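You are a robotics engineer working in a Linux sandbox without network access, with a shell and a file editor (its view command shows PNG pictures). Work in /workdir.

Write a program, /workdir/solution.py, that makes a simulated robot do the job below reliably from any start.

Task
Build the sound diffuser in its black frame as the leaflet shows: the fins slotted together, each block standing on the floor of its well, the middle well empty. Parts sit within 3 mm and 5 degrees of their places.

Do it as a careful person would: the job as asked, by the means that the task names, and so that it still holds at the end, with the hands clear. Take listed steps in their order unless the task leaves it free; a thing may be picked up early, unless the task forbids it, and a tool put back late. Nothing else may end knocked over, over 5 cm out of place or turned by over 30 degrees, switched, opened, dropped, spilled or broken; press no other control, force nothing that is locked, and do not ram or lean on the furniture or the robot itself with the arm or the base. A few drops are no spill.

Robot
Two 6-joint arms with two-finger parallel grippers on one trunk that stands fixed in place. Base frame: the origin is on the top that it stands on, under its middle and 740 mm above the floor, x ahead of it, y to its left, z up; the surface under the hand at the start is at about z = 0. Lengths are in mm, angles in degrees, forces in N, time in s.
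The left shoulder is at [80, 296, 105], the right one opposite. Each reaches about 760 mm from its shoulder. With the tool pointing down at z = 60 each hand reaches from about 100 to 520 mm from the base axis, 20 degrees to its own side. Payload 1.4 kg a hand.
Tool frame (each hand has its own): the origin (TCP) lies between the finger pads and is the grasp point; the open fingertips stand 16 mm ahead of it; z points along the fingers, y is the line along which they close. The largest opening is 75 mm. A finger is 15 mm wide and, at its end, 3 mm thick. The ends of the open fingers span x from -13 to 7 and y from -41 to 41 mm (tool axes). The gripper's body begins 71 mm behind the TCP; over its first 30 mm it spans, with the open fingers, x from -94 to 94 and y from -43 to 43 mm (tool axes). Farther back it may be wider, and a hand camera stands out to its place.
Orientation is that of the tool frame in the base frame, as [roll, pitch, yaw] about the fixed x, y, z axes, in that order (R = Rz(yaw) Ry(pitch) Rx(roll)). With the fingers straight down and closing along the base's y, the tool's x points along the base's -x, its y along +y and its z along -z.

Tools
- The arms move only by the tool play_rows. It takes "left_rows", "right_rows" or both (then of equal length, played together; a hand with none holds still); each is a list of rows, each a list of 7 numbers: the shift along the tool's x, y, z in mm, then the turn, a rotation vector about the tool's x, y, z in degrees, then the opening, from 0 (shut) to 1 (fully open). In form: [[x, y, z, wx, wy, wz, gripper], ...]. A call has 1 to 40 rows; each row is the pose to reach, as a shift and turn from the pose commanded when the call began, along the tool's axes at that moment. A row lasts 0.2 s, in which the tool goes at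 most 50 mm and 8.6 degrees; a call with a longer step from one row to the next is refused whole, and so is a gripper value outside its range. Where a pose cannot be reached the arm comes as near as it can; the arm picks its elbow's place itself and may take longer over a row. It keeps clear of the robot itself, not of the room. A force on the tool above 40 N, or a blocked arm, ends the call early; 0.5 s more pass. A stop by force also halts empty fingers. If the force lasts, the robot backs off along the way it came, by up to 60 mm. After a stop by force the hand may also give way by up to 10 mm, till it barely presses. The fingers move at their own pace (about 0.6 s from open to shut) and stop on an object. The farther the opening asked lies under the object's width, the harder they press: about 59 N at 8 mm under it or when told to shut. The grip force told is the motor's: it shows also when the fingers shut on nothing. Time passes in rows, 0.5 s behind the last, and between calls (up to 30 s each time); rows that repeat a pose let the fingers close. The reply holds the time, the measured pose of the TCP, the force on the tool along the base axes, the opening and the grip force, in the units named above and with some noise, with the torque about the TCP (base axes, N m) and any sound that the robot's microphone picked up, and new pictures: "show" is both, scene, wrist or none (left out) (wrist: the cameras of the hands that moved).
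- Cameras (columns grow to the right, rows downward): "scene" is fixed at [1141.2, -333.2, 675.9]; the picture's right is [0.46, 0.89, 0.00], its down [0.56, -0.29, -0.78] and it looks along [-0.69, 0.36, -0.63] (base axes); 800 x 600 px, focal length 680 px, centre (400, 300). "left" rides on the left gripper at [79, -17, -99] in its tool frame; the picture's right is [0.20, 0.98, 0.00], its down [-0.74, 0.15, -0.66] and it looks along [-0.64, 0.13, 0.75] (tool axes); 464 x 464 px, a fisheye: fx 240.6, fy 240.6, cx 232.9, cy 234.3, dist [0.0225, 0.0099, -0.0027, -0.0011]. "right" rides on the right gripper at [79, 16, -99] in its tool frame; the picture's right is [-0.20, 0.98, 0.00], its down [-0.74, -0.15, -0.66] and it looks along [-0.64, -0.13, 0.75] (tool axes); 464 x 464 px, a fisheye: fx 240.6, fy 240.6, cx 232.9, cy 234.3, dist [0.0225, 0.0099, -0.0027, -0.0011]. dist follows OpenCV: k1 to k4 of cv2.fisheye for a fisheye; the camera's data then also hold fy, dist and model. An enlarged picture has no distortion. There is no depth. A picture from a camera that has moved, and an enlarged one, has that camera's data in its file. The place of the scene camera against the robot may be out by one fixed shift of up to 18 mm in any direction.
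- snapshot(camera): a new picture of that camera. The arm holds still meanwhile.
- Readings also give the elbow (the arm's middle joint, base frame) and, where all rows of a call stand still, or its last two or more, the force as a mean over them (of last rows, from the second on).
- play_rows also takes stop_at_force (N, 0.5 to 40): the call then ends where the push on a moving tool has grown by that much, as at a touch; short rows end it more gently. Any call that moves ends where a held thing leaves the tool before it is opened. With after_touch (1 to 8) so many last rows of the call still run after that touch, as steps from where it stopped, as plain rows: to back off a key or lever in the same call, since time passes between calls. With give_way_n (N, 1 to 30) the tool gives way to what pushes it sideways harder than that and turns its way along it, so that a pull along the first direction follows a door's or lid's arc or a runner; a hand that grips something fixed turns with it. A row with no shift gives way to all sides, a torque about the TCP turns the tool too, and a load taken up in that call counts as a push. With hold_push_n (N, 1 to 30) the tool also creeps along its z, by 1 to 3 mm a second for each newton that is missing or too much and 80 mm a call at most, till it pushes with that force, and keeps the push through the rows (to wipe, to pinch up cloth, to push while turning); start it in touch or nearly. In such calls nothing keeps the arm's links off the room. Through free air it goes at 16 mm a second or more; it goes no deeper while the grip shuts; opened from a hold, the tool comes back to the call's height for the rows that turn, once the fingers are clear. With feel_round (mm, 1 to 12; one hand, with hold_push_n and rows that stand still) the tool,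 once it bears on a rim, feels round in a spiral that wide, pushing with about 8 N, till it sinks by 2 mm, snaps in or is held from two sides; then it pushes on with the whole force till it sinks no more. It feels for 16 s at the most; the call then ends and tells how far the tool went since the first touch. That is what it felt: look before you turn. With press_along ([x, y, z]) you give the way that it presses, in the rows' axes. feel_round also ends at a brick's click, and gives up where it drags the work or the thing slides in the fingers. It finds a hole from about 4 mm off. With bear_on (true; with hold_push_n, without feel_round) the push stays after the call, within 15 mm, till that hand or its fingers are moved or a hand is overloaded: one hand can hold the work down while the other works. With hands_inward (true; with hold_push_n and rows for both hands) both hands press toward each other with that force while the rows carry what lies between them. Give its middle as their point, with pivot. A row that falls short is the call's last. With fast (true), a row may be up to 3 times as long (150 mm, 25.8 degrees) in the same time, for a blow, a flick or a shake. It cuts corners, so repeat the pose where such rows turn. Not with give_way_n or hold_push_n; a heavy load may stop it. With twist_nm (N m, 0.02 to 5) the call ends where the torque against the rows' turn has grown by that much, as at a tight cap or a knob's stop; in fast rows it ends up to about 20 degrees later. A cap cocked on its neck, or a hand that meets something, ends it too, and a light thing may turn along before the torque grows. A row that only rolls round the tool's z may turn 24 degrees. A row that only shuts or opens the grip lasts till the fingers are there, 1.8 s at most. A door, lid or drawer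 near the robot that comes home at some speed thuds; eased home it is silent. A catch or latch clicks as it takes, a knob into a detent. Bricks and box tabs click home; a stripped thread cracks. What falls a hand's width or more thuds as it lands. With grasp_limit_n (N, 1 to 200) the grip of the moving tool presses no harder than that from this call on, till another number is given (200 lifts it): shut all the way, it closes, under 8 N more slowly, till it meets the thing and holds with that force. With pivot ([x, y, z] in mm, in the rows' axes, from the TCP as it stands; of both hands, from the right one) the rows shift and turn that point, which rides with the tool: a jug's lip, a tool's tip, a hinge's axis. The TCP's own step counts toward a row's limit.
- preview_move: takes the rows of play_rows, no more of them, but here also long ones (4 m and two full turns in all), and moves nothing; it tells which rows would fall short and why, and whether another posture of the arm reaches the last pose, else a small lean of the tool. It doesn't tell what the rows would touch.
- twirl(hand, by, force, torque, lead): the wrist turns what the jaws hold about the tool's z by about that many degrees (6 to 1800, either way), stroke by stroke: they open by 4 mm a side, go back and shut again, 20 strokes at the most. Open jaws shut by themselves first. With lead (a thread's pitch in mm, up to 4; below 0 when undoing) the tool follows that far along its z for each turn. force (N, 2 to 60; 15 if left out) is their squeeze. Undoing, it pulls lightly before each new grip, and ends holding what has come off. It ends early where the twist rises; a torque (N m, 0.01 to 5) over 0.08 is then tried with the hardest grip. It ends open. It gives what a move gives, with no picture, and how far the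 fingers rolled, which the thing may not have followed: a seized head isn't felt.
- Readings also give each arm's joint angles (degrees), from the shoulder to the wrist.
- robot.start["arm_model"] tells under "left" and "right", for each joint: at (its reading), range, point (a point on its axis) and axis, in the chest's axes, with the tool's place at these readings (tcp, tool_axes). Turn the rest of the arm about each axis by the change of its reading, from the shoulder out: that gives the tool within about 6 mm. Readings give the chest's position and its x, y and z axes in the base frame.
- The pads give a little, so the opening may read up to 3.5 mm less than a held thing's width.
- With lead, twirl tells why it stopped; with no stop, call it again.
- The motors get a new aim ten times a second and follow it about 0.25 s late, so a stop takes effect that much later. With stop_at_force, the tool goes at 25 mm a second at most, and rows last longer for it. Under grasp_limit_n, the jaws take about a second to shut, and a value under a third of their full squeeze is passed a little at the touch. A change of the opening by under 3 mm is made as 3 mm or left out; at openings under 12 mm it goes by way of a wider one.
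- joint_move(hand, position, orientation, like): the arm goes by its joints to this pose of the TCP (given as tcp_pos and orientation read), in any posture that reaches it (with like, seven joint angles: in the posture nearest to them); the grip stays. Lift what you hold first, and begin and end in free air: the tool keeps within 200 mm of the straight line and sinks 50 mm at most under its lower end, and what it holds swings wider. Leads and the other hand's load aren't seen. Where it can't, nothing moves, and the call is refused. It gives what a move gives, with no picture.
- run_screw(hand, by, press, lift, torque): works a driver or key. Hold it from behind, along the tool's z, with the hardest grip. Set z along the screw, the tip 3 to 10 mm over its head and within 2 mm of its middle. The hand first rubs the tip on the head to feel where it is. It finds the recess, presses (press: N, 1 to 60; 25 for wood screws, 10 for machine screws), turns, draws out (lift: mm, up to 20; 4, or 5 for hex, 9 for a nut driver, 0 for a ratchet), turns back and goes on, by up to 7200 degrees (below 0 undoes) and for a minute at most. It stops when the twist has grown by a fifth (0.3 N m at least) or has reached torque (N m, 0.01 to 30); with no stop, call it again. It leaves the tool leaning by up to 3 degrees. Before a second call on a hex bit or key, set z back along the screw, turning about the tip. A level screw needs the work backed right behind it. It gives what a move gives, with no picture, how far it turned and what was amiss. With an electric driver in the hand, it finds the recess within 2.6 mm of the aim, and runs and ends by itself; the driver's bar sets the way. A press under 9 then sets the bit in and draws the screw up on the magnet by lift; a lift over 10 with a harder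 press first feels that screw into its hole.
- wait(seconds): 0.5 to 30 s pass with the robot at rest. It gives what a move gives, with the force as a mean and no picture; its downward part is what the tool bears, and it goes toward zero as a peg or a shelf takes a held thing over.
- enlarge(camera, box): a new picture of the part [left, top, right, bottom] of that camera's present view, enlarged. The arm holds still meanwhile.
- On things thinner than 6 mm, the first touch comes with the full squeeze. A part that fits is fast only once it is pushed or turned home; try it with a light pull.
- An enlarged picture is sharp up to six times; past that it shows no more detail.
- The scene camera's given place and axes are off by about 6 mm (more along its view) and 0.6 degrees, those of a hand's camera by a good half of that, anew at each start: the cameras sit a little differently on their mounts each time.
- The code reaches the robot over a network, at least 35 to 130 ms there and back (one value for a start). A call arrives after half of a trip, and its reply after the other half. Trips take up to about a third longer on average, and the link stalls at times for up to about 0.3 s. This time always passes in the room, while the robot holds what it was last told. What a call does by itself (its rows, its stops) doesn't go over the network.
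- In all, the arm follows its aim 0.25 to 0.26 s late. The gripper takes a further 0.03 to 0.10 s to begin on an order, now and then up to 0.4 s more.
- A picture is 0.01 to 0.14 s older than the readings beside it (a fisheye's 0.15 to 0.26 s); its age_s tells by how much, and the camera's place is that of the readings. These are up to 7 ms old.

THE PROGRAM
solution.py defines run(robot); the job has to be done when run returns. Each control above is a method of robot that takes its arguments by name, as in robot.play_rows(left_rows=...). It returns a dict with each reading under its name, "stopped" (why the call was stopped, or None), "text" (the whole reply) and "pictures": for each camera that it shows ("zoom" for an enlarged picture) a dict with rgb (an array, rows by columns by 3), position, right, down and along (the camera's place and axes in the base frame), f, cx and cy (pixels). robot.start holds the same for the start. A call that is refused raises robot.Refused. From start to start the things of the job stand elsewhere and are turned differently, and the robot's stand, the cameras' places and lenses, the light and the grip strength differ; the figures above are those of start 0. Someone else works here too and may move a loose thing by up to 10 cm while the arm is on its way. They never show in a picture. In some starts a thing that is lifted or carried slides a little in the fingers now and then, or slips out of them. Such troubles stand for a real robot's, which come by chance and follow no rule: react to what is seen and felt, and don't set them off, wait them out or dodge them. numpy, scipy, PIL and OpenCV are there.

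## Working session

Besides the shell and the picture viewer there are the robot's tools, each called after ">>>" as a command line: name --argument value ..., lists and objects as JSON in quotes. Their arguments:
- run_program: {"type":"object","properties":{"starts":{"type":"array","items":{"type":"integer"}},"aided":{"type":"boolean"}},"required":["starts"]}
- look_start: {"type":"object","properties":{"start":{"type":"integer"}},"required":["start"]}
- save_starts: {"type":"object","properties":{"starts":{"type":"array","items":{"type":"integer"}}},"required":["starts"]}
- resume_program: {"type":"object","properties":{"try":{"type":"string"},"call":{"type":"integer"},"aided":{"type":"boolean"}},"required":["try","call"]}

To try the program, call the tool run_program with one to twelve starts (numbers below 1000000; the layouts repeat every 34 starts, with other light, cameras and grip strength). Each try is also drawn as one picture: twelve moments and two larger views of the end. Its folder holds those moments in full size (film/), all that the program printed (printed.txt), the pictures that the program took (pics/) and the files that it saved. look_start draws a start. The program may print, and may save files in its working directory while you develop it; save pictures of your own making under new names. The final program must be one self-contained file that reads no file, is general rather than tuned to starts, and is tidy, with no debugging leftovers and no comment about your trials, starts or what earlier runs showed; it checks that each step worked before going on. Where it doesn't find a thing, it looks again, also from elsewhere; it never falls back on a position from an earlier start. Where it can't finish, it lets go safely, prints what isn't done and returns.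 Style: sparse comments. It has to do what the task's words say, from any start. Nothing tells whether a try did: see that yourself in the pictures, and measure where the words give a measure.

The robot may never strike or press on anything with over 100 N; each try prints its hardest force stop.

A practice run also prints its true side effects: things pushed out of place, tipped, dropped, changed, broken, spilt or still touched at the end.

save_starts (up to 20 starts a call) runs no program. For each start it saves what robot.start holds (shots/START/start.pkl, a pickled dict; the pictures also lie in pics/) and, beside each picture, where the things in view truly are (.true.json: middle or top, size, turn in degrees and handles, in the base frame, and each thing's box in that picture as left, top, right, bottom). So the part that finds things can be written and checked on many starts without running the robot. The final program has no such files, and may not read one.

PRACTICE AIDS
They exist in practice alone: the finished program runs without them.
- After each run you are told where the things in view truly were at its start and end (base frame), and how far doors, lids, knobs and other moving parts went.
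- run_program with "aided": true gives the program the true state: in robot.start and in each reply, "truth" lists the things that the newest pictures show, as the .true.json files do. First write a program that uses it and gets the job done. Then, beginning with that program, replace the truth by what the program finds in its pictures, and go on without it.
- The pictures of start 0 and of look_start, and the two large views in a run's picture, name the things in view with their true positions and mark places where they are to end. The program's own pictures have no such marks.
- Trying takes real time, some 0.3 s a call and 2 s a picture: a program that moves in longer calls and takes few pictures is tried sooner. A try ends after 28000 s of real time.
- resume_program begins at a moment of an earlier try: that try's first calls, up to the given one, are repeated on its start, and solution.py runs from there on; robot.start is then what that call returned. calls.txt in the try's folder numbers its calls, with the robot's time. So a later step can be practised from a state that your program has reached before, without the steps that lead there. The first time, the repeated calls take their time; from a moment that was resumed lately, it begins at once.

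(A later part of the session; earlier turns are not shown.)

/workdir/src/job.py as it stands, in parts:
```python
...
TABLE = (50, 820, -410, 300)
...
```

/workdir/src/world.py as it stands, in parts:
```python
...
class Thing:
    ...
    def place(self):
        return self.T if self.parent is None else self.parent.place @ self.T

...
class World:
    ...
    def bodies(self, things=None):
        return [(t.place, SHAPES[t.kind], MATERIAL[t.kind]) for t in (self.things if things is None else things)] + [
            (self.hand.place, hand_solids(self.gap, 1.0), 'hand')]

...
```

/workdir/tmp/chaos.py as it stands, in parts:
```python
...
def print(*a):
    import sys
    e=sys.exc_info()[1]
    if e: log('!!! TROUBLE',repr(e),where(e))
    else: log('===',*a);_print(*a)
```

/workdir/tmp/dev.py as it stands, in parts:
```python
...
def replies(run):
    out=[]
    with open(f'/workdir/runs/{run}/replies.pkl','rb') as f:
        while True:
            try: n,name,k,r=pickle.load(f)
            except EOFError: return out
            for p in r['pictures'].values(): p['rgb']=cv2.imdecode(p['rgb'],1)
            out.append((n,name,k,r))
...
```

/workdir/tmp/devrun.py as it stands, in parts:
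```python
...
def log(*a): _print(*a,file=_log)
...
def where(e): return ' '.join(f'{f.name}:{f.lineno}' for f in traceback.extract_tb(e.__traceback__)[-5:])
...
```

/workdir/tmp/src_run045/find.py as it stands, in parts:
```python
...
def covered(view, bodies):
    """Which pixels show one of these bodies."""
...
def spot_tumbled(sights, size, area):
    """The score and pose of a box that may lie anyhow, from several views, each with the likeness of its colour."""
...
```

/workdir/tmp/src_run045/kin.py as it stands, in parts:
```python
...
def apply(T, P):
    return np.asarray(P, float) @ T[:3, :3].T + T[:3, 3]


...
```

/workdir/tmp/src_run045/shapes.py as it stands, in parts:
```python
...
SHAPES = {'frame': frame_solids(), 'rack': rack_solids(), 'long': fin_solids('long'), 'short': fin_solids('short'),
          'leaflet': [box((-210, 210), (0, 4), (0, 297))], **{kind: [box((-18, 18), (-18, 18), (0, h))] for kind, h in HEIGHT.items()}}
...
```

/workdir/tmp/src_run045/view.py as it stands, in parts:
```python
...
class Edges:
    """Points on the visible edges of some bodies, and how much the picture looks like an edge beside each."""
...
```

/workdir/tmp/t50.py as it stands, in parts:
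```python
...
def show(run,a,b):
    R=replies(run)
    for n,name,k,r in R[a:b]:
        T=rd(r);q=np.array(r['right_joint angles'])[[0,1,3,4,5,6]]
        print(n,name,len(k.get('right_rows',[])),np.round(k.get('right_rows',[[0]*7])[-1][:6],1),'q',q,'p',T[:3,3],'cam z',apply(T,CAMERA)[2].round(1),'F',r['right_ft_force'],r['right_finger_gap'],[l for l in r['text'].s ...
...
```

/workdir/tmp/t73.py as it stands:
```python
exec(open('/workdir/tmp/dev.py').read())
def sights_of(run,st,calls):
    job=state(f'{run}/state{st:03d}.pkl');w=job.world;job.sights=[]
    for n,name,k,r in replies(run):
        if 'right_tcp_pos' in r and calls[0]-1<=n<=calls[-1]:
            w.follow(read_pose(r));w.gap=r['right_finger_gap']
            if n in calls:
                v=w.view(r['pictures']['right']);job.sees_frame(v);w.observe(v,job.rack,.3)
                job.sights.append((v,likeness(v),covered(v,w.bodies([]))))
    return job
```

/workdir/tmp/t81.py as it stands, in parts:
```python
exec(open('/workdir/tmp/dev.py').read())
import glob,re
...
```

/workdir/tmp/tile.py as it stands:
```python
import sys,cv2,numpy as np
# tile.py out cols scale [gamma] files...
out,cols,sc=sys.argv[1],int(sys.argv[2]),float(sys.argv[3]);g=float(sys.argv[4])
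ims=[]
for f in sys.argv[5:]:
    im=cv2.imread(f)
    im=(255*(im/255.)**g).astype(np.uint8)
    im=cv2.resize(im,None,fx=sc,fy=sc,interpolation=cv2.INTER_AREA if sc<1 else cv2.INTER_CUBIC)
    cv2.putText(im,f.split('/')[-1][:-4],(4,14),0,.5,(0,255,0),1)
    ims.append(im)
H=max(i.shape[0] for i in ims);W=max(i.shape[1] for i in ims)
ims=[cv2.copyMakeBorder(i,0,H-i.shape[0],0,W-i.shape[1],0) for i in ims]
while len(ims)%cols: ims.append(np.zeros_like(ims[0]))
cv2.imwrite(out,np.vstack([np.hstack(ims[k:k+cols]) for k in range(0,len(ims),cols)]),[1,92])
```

```bash
cd /workdir; cat > tmp/story.sh <<'E'
#!/bin/bash
# story.sh RUN: short account of drops and recoveries
grep "DEV DROP\|!!!\|=== survey\|=== dig_out\|=== find_\|=== put_block\|saved.*in$" /workdir/runs/$1/log.txt | sed "s/array//g; s/\.[0-9]*//g; s/  */ /g; s/=== //; s/!!! TROUBLE Trouble//; s/) [a-z_]*:[0-9].*/)/; s/survey missing/S/; s/not upright/L/; s/ frame \[.*//; s/saved \([0-9]*\) in/ok\1/; s/('dev drop')//; s/DEV DROP/\nDROP/; s/put_block ([^)]*))/put/; s/dig_out ([^)]*))/dig/; s/'//g" | tr '\n' '~' | sed 's/~~/\n/g; s/~/ /g' | sed 's/\(ok[0-9]*\)\( ok[0-9]*\)*/\1/g' | grep . | cut -c1-${2:-330}
E
chmod +x tmp/story.sh; for s in 35 41 69 103 125; do echo "-- $s"; tmp/story.sh 048_start$s | tail -n +2 | paste - - ; done
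```

```text
-- 35
DROP maple [ 340 -195 115]	S [] L [(maple, ([ 345 , -387, 18 ]))] ok216
DROP maple [ 485 -228 109]	S [maple] L [(maple, ([ 346, -387, 18 ]))] find_seated maple find_tumbled maple dig put [ 300 -193 0 ] ok272
DROP bamboo [ 373 -101 98]	S [] L [(bamboo, ([ 292, -193, 18 ]))] ok351
DROP padauk [395 -21 125 ]	S [] L [(padauk, ([320, -93, 18 ]))] ok400
DROP padauk [ 406 -113 104]	S [] L [(padauk, ([ 387 , -102, 18 ]))] ok449 
-- 41
DROP maple [ 255 -230 55]	S [] L [] ok61 (a fin does not go in) S [] L [(short, ([522, -56, 234]))] ok154 (stopped in row 7 (right hand): the held thing left the tool; the commanded pose is now the measured one) S [short] L [] find_seated short find_fin short ok264
DROP maple [ 374 -157 86]	S [] L [(maple, ([ 233, -123, 18 ]))] ok328
DROP maple [ 449 -246 87]	S [maple] L [] find_seated maple find_tumbled maple dig (a maple part is not where it was) S [maple] L [] find_seated maple find_tumbled maple dig (a maple part is not where it was) S [maple] L [] find_seated maple find_tumbled maple dig (a maple part is not where it was) S [maple] L [] find_seated maple find_tumbled maple dig (
-- 69
DROP bamboo [ 473 -118 119]	S [padauk] L [(bamboo, ([483 , -92, 18 ])), (bamboo, ([289, -36, 18 ]))] find_seated padauk find_tumbled padauk ok292 (a bamboo part is not where it was) S [] L [(bamboo, ([483, -92 , 18 ]))] ok319 dig put [ 294 -110 18 ] ok344
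DROP padauk [370 -49 122]	S [] L [] ok408
DROP walnut [332 38 134]	S [] L [(walnut, ([200, 59, 18 ]))] ok459
DROP walnut [405 -69 160]	S [] L [(walnut, ([446, -28 , 18 ]))] ok494
DROP walnut [ 397 -138 158]	S [] L [(walnut, ([ 353, -175, 18 ]))] ok530 
-- 103
DROP bamboo [ 473 -119 119]	S [] L [(bamboo, ([491, -43, 18 ]))] ok272 (stopped in row 5 (right hand): the held thing left the tool; the commanded pose is now the measured one) S [] L [(bamboo, ([491, -43, 18 ])), (padauk, ([289, -69, 18 ]))] ok304 dig put [ 355 -375 18 ] (a bamboo part is not seen in the fingers)
DROP bamboo [316 -46 268]	S [] L [(bamboo, ([ 573, -129, 18 ])), (padauk, ([287, -68, 18 ]))] ok361
DROP padauk [432 -72 133 ]	S [] L [(padauk, ([285, -66, 18 ])), (padauk, ([ 316, -143, 18 ]))] dig put [ 360 -327 0 ] (a padauk part is not where it was) S [] L [(padauk, ([285, -66 , 18 ])), (padauk, ([ 415, -332, 18 ]))] dig put [219 -44 18 ] (stopped in row 6 (right hand): the held thing left the tool; the commanded pose is now the measured one) S [] L
DROP padauk [ 423 -234 134]	S [] L [(padauk, ([ 347, -301, 18 ]))] ok483
DROP walnut [ 469 -129 136]	S [] L [(walnut, ([470, -84, 18 ]))] ok517
DROP walnut [ 429 -132 152]	S [] L [(walnut, ([473, -83, 18 ])), (walnut, ([242, -58, 18 ]))] ok567 dig put [268 -86 18 ] (a walnut part is not seen in the fingers) S [] L [(walnut, ([513, -8, 217]))] put [150 2 0 ] (a walnut part is not seen in the fingers)
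DROP walnut [304 -3 277]	S [] L [(walnut, ([ 216, -145, 18 ]))] (the arm fell short) S [] L [(walnut, ([ 217 , -145, 18 ]))] (the arm fell short) S [] L [(walnut, ([ 217, -145, 18 ]))] (the arm fell short) S [] L [(walnut, ([ 217, -145, 18 ]))] (the arm fell short) S [] L [(walnut, ([ 217, -145, 18 ]))] (the arm fell short) 
-- 125
DROP maple [ 435 -148 87]	S [maple] L [] find_seated maple find_tumbled maple dig put [ 360 -333 0 ] ok286
DROP bamboo [ 466 -246 104]	S [bamboo] L [] find_seated bamboo find_tumbled bamboo dig put [ 360 -333 0 ] ok374
DROP bamboo [ 480 -215 126]	S [bamboo] L [] find_seated bamboo find_tumbled bamboo dig put [ 341 -367 18 ] ok430
DROP walnut [ 478 -269 174]	S [] L [(walnut, ([ 574, -365, 18 ]))] ok512
DROP walnut [ 481 -152 136]	S [walnut] L [(walnut, ([ 574, -365, 18 ]))] find_seated walnut find_tumbled walnut dig put [165 -18 0 ] (the frame is not where it was) S [] L [(walnut, ([ 495, -254, 233 ])), (walnut, ([ 574, -366 , 18 ]))] put [165 -18 0 ] ok592
DROP walnut [ 401 -137 183]	S [] L [(walnut, ([450 , -59, 18 ])), (walnut, ([ 574, -365 , 18 ]))] dig put [199 -34 18 ] ok638 dig put [199 -34 18 ]
DROP walnut [ 302 -149 176]	S [] L [(walnut, ([ 289, -174, 18 ]))] ok673 
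```

```bash
cd /workdir && sed -n '/DEV DROP maple \[ *449/,$p' runs/048_start41/log.txt | sed -n '/find_seated/,/TROUBLE/p' | head -36 | grep -v "fit frame\|fit hand\|play_rows" | cut -c1-170 | sed 's/  */ /g'; sed -n '/DEV DROP walnut \[304/,$p' runs/048_start103/log.txt | sed -n '/=== fill_well/,/TROUBLE/p' | head -12 | cut -c1-250 | sed 's/  */ /g'; grep -B8 "not seen in the fingers" runs/048_start103/log.txt | grep "look\|fit\|TROUB" | cut -c1-150 | sed 's/  */ /g'
```

```text
=== find_seated maple
#353 look at [ 455.27 -226.56 245.09]
#355 look at [ 453.72 -227.17 246.53]
 seek maple False 13 from [-41. -41. 18.] to [-41. -41. 18.] [0. 0. 0.]
=== find_tumbled maple
#357 look at [ 480.4 -245.7 212.72]
 seek maple True 77 from [ 431.9 -248.84 60.24] to [ 436.87 -245.75 51.06] [-7.82 61.06 -2.77]
#359 look at [ 469.5 -269.35 210.93]
 fit maple q0.93 n51 [-0.55 -0.45 1.88] [-0.1 0.21 0.34]
=== dig_out ('maple', array([ 436.5 , -246.37, 52.19]))
=== set_aside ('maple', array([ 436.5 , -246.37, 52.19]))
#361 look at [ 429.96 -249.57 106.37]
 fit maple q0.37 n67 [-0.33 0.3 1.91] [0. 0.39 0.02]
 fit maple? q0.36 n68 [0.2 0.29 1.92] [-0.06 0.31 0.13]
!!! TROUBLE Trouble('a maple part is not where it was') dig_out:1427 g:1780 set_aside:1347 take_block:1314 check_part:1236
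=== find_seated maple
#377 look at [ 456.45 -226.97 247.12]
=== fill_well walnut [-82. -41. 18.]
#621 t1285 play_rows 21 F [-0.7 0.3 1.8] gap 58.1 0.0 
#622 look at [ 223.04 -142.31 65.05]
 fit walnut q0.76 n90 [ 2.61 0.16 -1.07] [ 0.15 -0.25 0.37]
 fit walnut? q0.77 n88 [ 2.78 0.21 -1.17] [ 0.16 -0.26 0.42]
#623 t1287 play_rows 6 F [-2. 0.9 2.9] gap 58.1 0.0 
!!! TROUBLE Trouble('the arm fell short') line:1733 line:956 armrun:1838 run:939 play:924
=== fill_well walnut [-82. -41. 18.]
#634 t1311 play_rows 20 F [-0.1 2.2 1.6] gap 58.1 0.0 
#635 look at [ 225.87 -141.65 67.98]
 fit walnut q0.78 n89 [ 2.53 0.02 -1.15] [ 0.16 -0.24 0.15]
 fit walnut? q0.77 n89 [ 2.65 0.08 -1.22] [ 0.17 -0.24 0.16]
#326 look at [ 422.87 -195.76 116.67]
 fit frame q0.47 n570 [-0.69 0.46 -0.79] [-0.29 0.11 0.05]
 fit frame? q0.47 n569 [-0.71 0.5 -0.78] [-0.28 0.12 0.07]
 fit bamboo q0.24 n83 [-0.24 0.31 0.01] [ 0.18 -0.03 -0.07]
 fit bamboo? q0.24 n98 [ 3.53 -0.53 0.48] [ -5.13 -25.26 -1.15]
!!! TROUBLE Trouble('a bamboo part is not seen in the fingers') fill_well:1412 seat_block:1377 watch:1774 watch:1247 check_held:1241
#588 look at [ 370.38 -237.42 134.32]
 fit frame q0.55 n482 [ 0.29 -0.42 0.42] [-0.05 0.03 -0.17]
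 fit frame? q0.57 n475 [ 0.31 -0.47 0.45] [-0.05 0.02 -0.2 ]
 fit walnut q0.13 n81 [-1.09 0.16 0.04] [ 0.44 2.39 -0.08]
 fit walnut? q0.12 n79 [ 0.68 -0.13 -0.02] [ 0.12 0.62 -0.02]
!!! TROUBLE Trouble('a walnut part is not seen in the fingers') fill_well:1412 seat_block:1375 watch:1774 watch:1247 check_held:1241
#600 look at [142.92 -26.06 105.54]
 fit walnut q0.16 n88 [ 0.22 0.35 -0.01] [ 0.73 -0.18 0.02]
 fit walnut? q0.15 n89 [ 0.04 -0.21 -0.08] [ 0.37 -0.07 0.03]
!!! TROUBLE Trouble('a walnut part is not seen in the fingers') g:1780 put_down:1620 g:1780 put_block:1336 check_held:1241
```

```bash
cd /workdir && python tmp/tile.py tmp/a.jpg 3 0.55 0.8 runs/048_start41/v359.jpg runs/048_start41/v361.jpg runs/048_start103/v326.jpg runs/048_start103/v588.jpg runs/048_start103/v600.jpg runs/048_start103/v622.jpg; python - <<'E'
exec(open('/workdir/tmp/dev.py').read())
for n,name,k,r in replies('048_start103'):
    if n==623: print(r['text'][:520]);print(r['right_joint angles'])
E
```

```text
t: 1287.4
left_tcp_pos: [359.0, 321.3, 400.3]
left_orientation: [-179.9, 54.9, 180.0]
left_ft_force: [0.4, -0.1, -0.6]
left_ft_torque: [-0.01, 0.02, 0.01]
left_finger_gap: 75.1
left_gripper_force: 0.0
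left_joint angles: [-6.5, -7.4, 0.0, 55.7, 77.0, 84.7, -3.7]
left_elbow: [46.1, 298.0, 367.1]
right_tcp_pos: [216.6, -149.9, 38.9]
right_orientation: [-179.5, 36.5, -144.4]
right_ft_force: [-2.0, 0.9, 2.9]
right_ft_torque: [-0.05, 0.0, -0.05]
right_finger_gap: 58.1
right_gripper_force: 0.0
right_joint angles: [47.7, -
[47.7, -35.5, 0.0, 153.3, 26.4, 97.7, 9.7]
```

View /workdir/tmp/a.jpg

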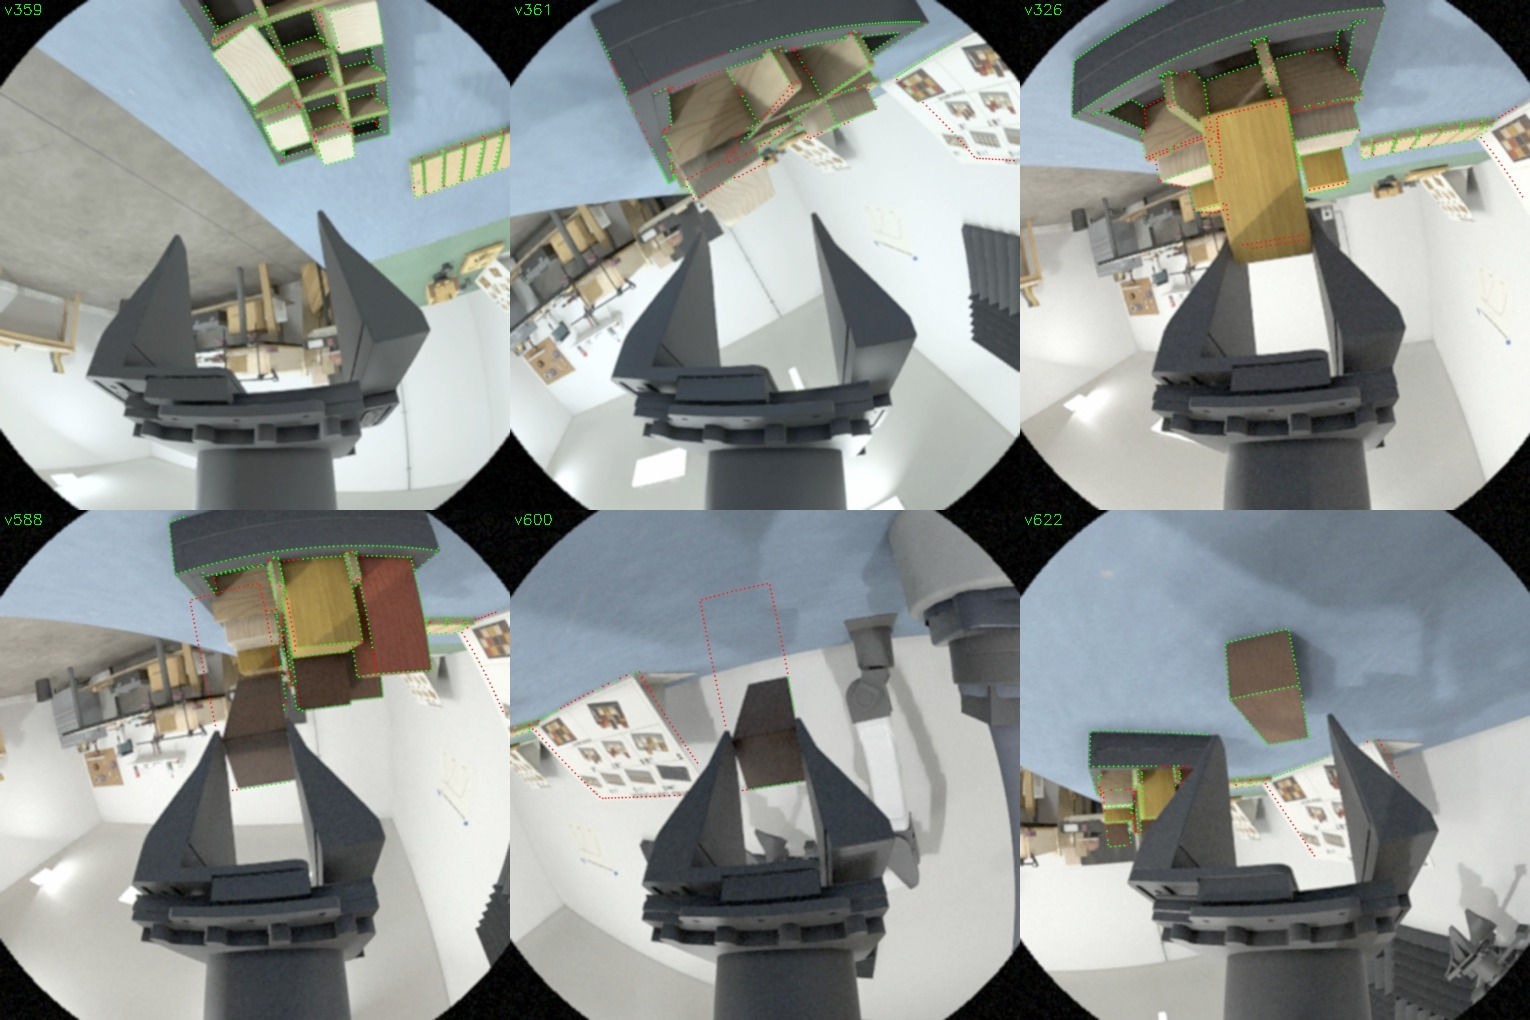

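```bash
cd /workdir && python - <<'E'
exec(open('/workdir/tmp/dev.py').read())
for n,name,k,r in replies('048_start103'):
    if n==623: print(r['text'][520:])
E
grep -h -B1 "fell short" runs/0[34]*/log.txt | grep -v "^--" | grep "!!!" | cut -c1-150 | sed 's/:[0-9]*//g' | sort | uniq -c; sed -n '/=== fill_grooves short/,/does not go in/p' runs/048_start41/log.txt | grep "REL\|fill_gr" | tail -10 | sed 's/  */ /g'
```

```text
35.5, 0.0, 153.3, 26.4, 97.7, 9.7]
right_elbow: [-29.9, -398.8, 320.1]
right hand out of reach, approached as far as the arm can: row 4 (row 4: the arm would meet the robot's body; short by 9.0 mm and 0.0 degrees)
right joints allow a turn about the tool's z of: [120.0, -140.0]
chest position: [-0.0, -0.1, 104.9]
chest axes: [[1.0, 0.0, 0.0], [0.0, 1.0, 0.0], [0.0, 0.0, 1.0]]
      3 !!! TROUBLE Trouble('the arm fell short') g stand_fin set_down grip play
      5 !!! TROUBLE Trouble('the arm fell short') line line armrun run play
 REL near [-0.45 0.28 0.57] far [-0.45 -0.1 0.84] roll -0.42
 REL [ 1.12 -1.48 69.63] [-0.29 1.16 -0.29]
 REL [ 2.64 0.5 38.48] [6.36 0.58 0.14]
 REL [ 1.6 -0.1 -0.18] [ 0.43 -0.51 0.01]
 REL [ 1.49 -4.93 69.83] [-0.51 0.84 -0.25]
 REL [ 1.11 -6.6 41.91] [ 0.1 -7.37 -0.68]
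 REL [1.2 0.41 0.01] [-0.13 -0.93 0.36]
 REL [-4.33 4.99 70.2 ] [-0.91 0.7 -0.18]
 REL [-1.53 2.91 41.35] [-0.46 -5.9 0.1 ]
 REL [-0.37 0.51 1.1 ] [ 0.21 -0.44 -0.13]
```

```bash
cd /workdir && cat > tmp/t85.py <<'E'
exec(open('/workdir/tmp/dev.py').read())
exec(open('/workdir/tmp/t73.py').read().split('\n',1)[1])
run='048_start41'
job=sights_of(run,351,[343,345,347,349,351,353,355,357,359,361]);w=job.world
print(len(job.sights),job.frame.place[:3,3])
kind='maple';h=25
known = w.bodies([t for t in w.things if t.kind == kind])[:-1]
S=[(view, np.where(hidden | covered(view, known), np.float32(0.4), like[kind])) for view, like, hidden in job.sights]
for sel in (S[:7],S[:9],S[7:9],S[7:],S):
    s,T=spot_tumbled(sel,(36,36,50),TABLE);print(round(s,2),apply(T,(0,0,h)).round(),T[:3,2].round(2))
ims=[]
for v,_,_ in job.sights[-3:]:
    e=Edges(v,w.bodies()[:-1]+[(T,SHAPES[kind],kind)],[len(w.things)],3,3)
    im=cv2.resize((255*(v.rgb[:,:,::-1]/255.)**.75).astype(np.uint8),None,fx=2,fy=2,interpolation=cv2.INTER_CUBIC)
    for u in e.uv: cv2.circle(im,tuple(np.int32(u*2+.5)),1,(0,0,255),-1)
    c=np.clip(np.int32(e.uv.mean(0)*2),200,700);ims.append(im[c[1]-200:c[1]+200,c[0]-200:c[0]+200])
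cv2.imwrite('/workdir/tmp/a.jpg',np.hstack(ims))
E
grep "look at\|saved" runs/048_start41/log.txt | sed -n '/saved 33[0-9] trouble/,/saved 36/p' | awk '{print $1,$2,$3}' | tr '\n' ' '; python tmp/t85.py
```

```text
=== saved 336 #343 look at #345 look at #347 look at #349 look at #351 look at === saved 351 #353 look at #355 look at #357 look at #359 look at #361 look at === saved 361 10 [ 498.62 -208.25    0.  ]
0.59 [ 455. -244.   71.] [-0.9  -0.12 -0.43]
0.65 [ 454. -244.   71.] [0.9  0.11 0.42]
0.92 [ 457. -243.   64.] [-0.87 -0.05 -0.49]
0.83 [ 452. -243.   70.] [-0.97 -0.08 -0.22]
0.64 [ 457. -244.   66.] [0.85 0.1  0.51]
```

View /workdir/tmp/a.jpg

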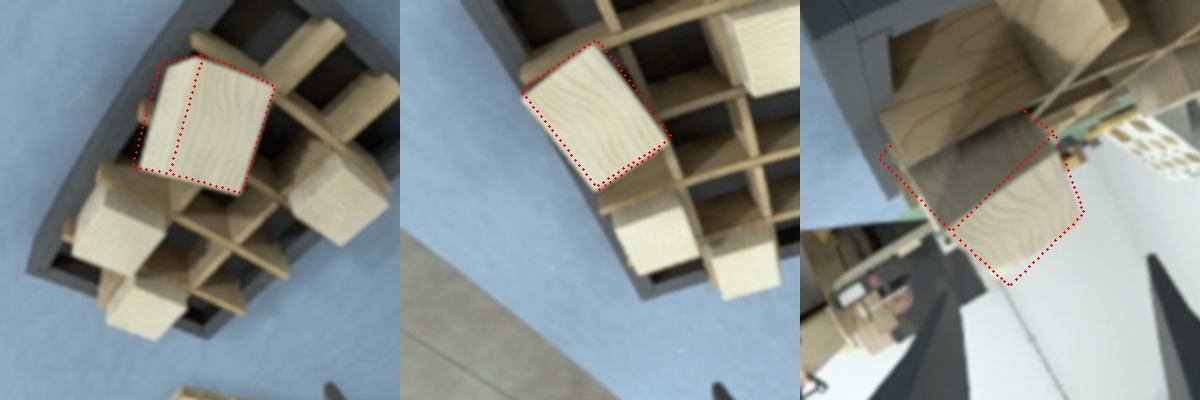

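```bash
cd /workdir && ls && wc -l src/*.py && cat build.sh
```

```text
__pycache__
build.sh
pics
runs
shots
solution.py
src
start0
tmp
  201 src/arm.py
   80 src/find.py
  692 src/job.py
   88 src/kin.py
   86 src/shapes.py
   61 src/space.py
  229 src/view.py
  235 src/world.py
 1672 total
#!/bin/bash
cd /workdir; rm -f solution.py
for f in kin shapes view world find space arm job; do [ $f != kin ] && printf '\n\n' >> solution.py; cat src/$f.py >> solution.py; done
cat /dev/null "$@" >> solution.py; python -m py_compile solution.py
```

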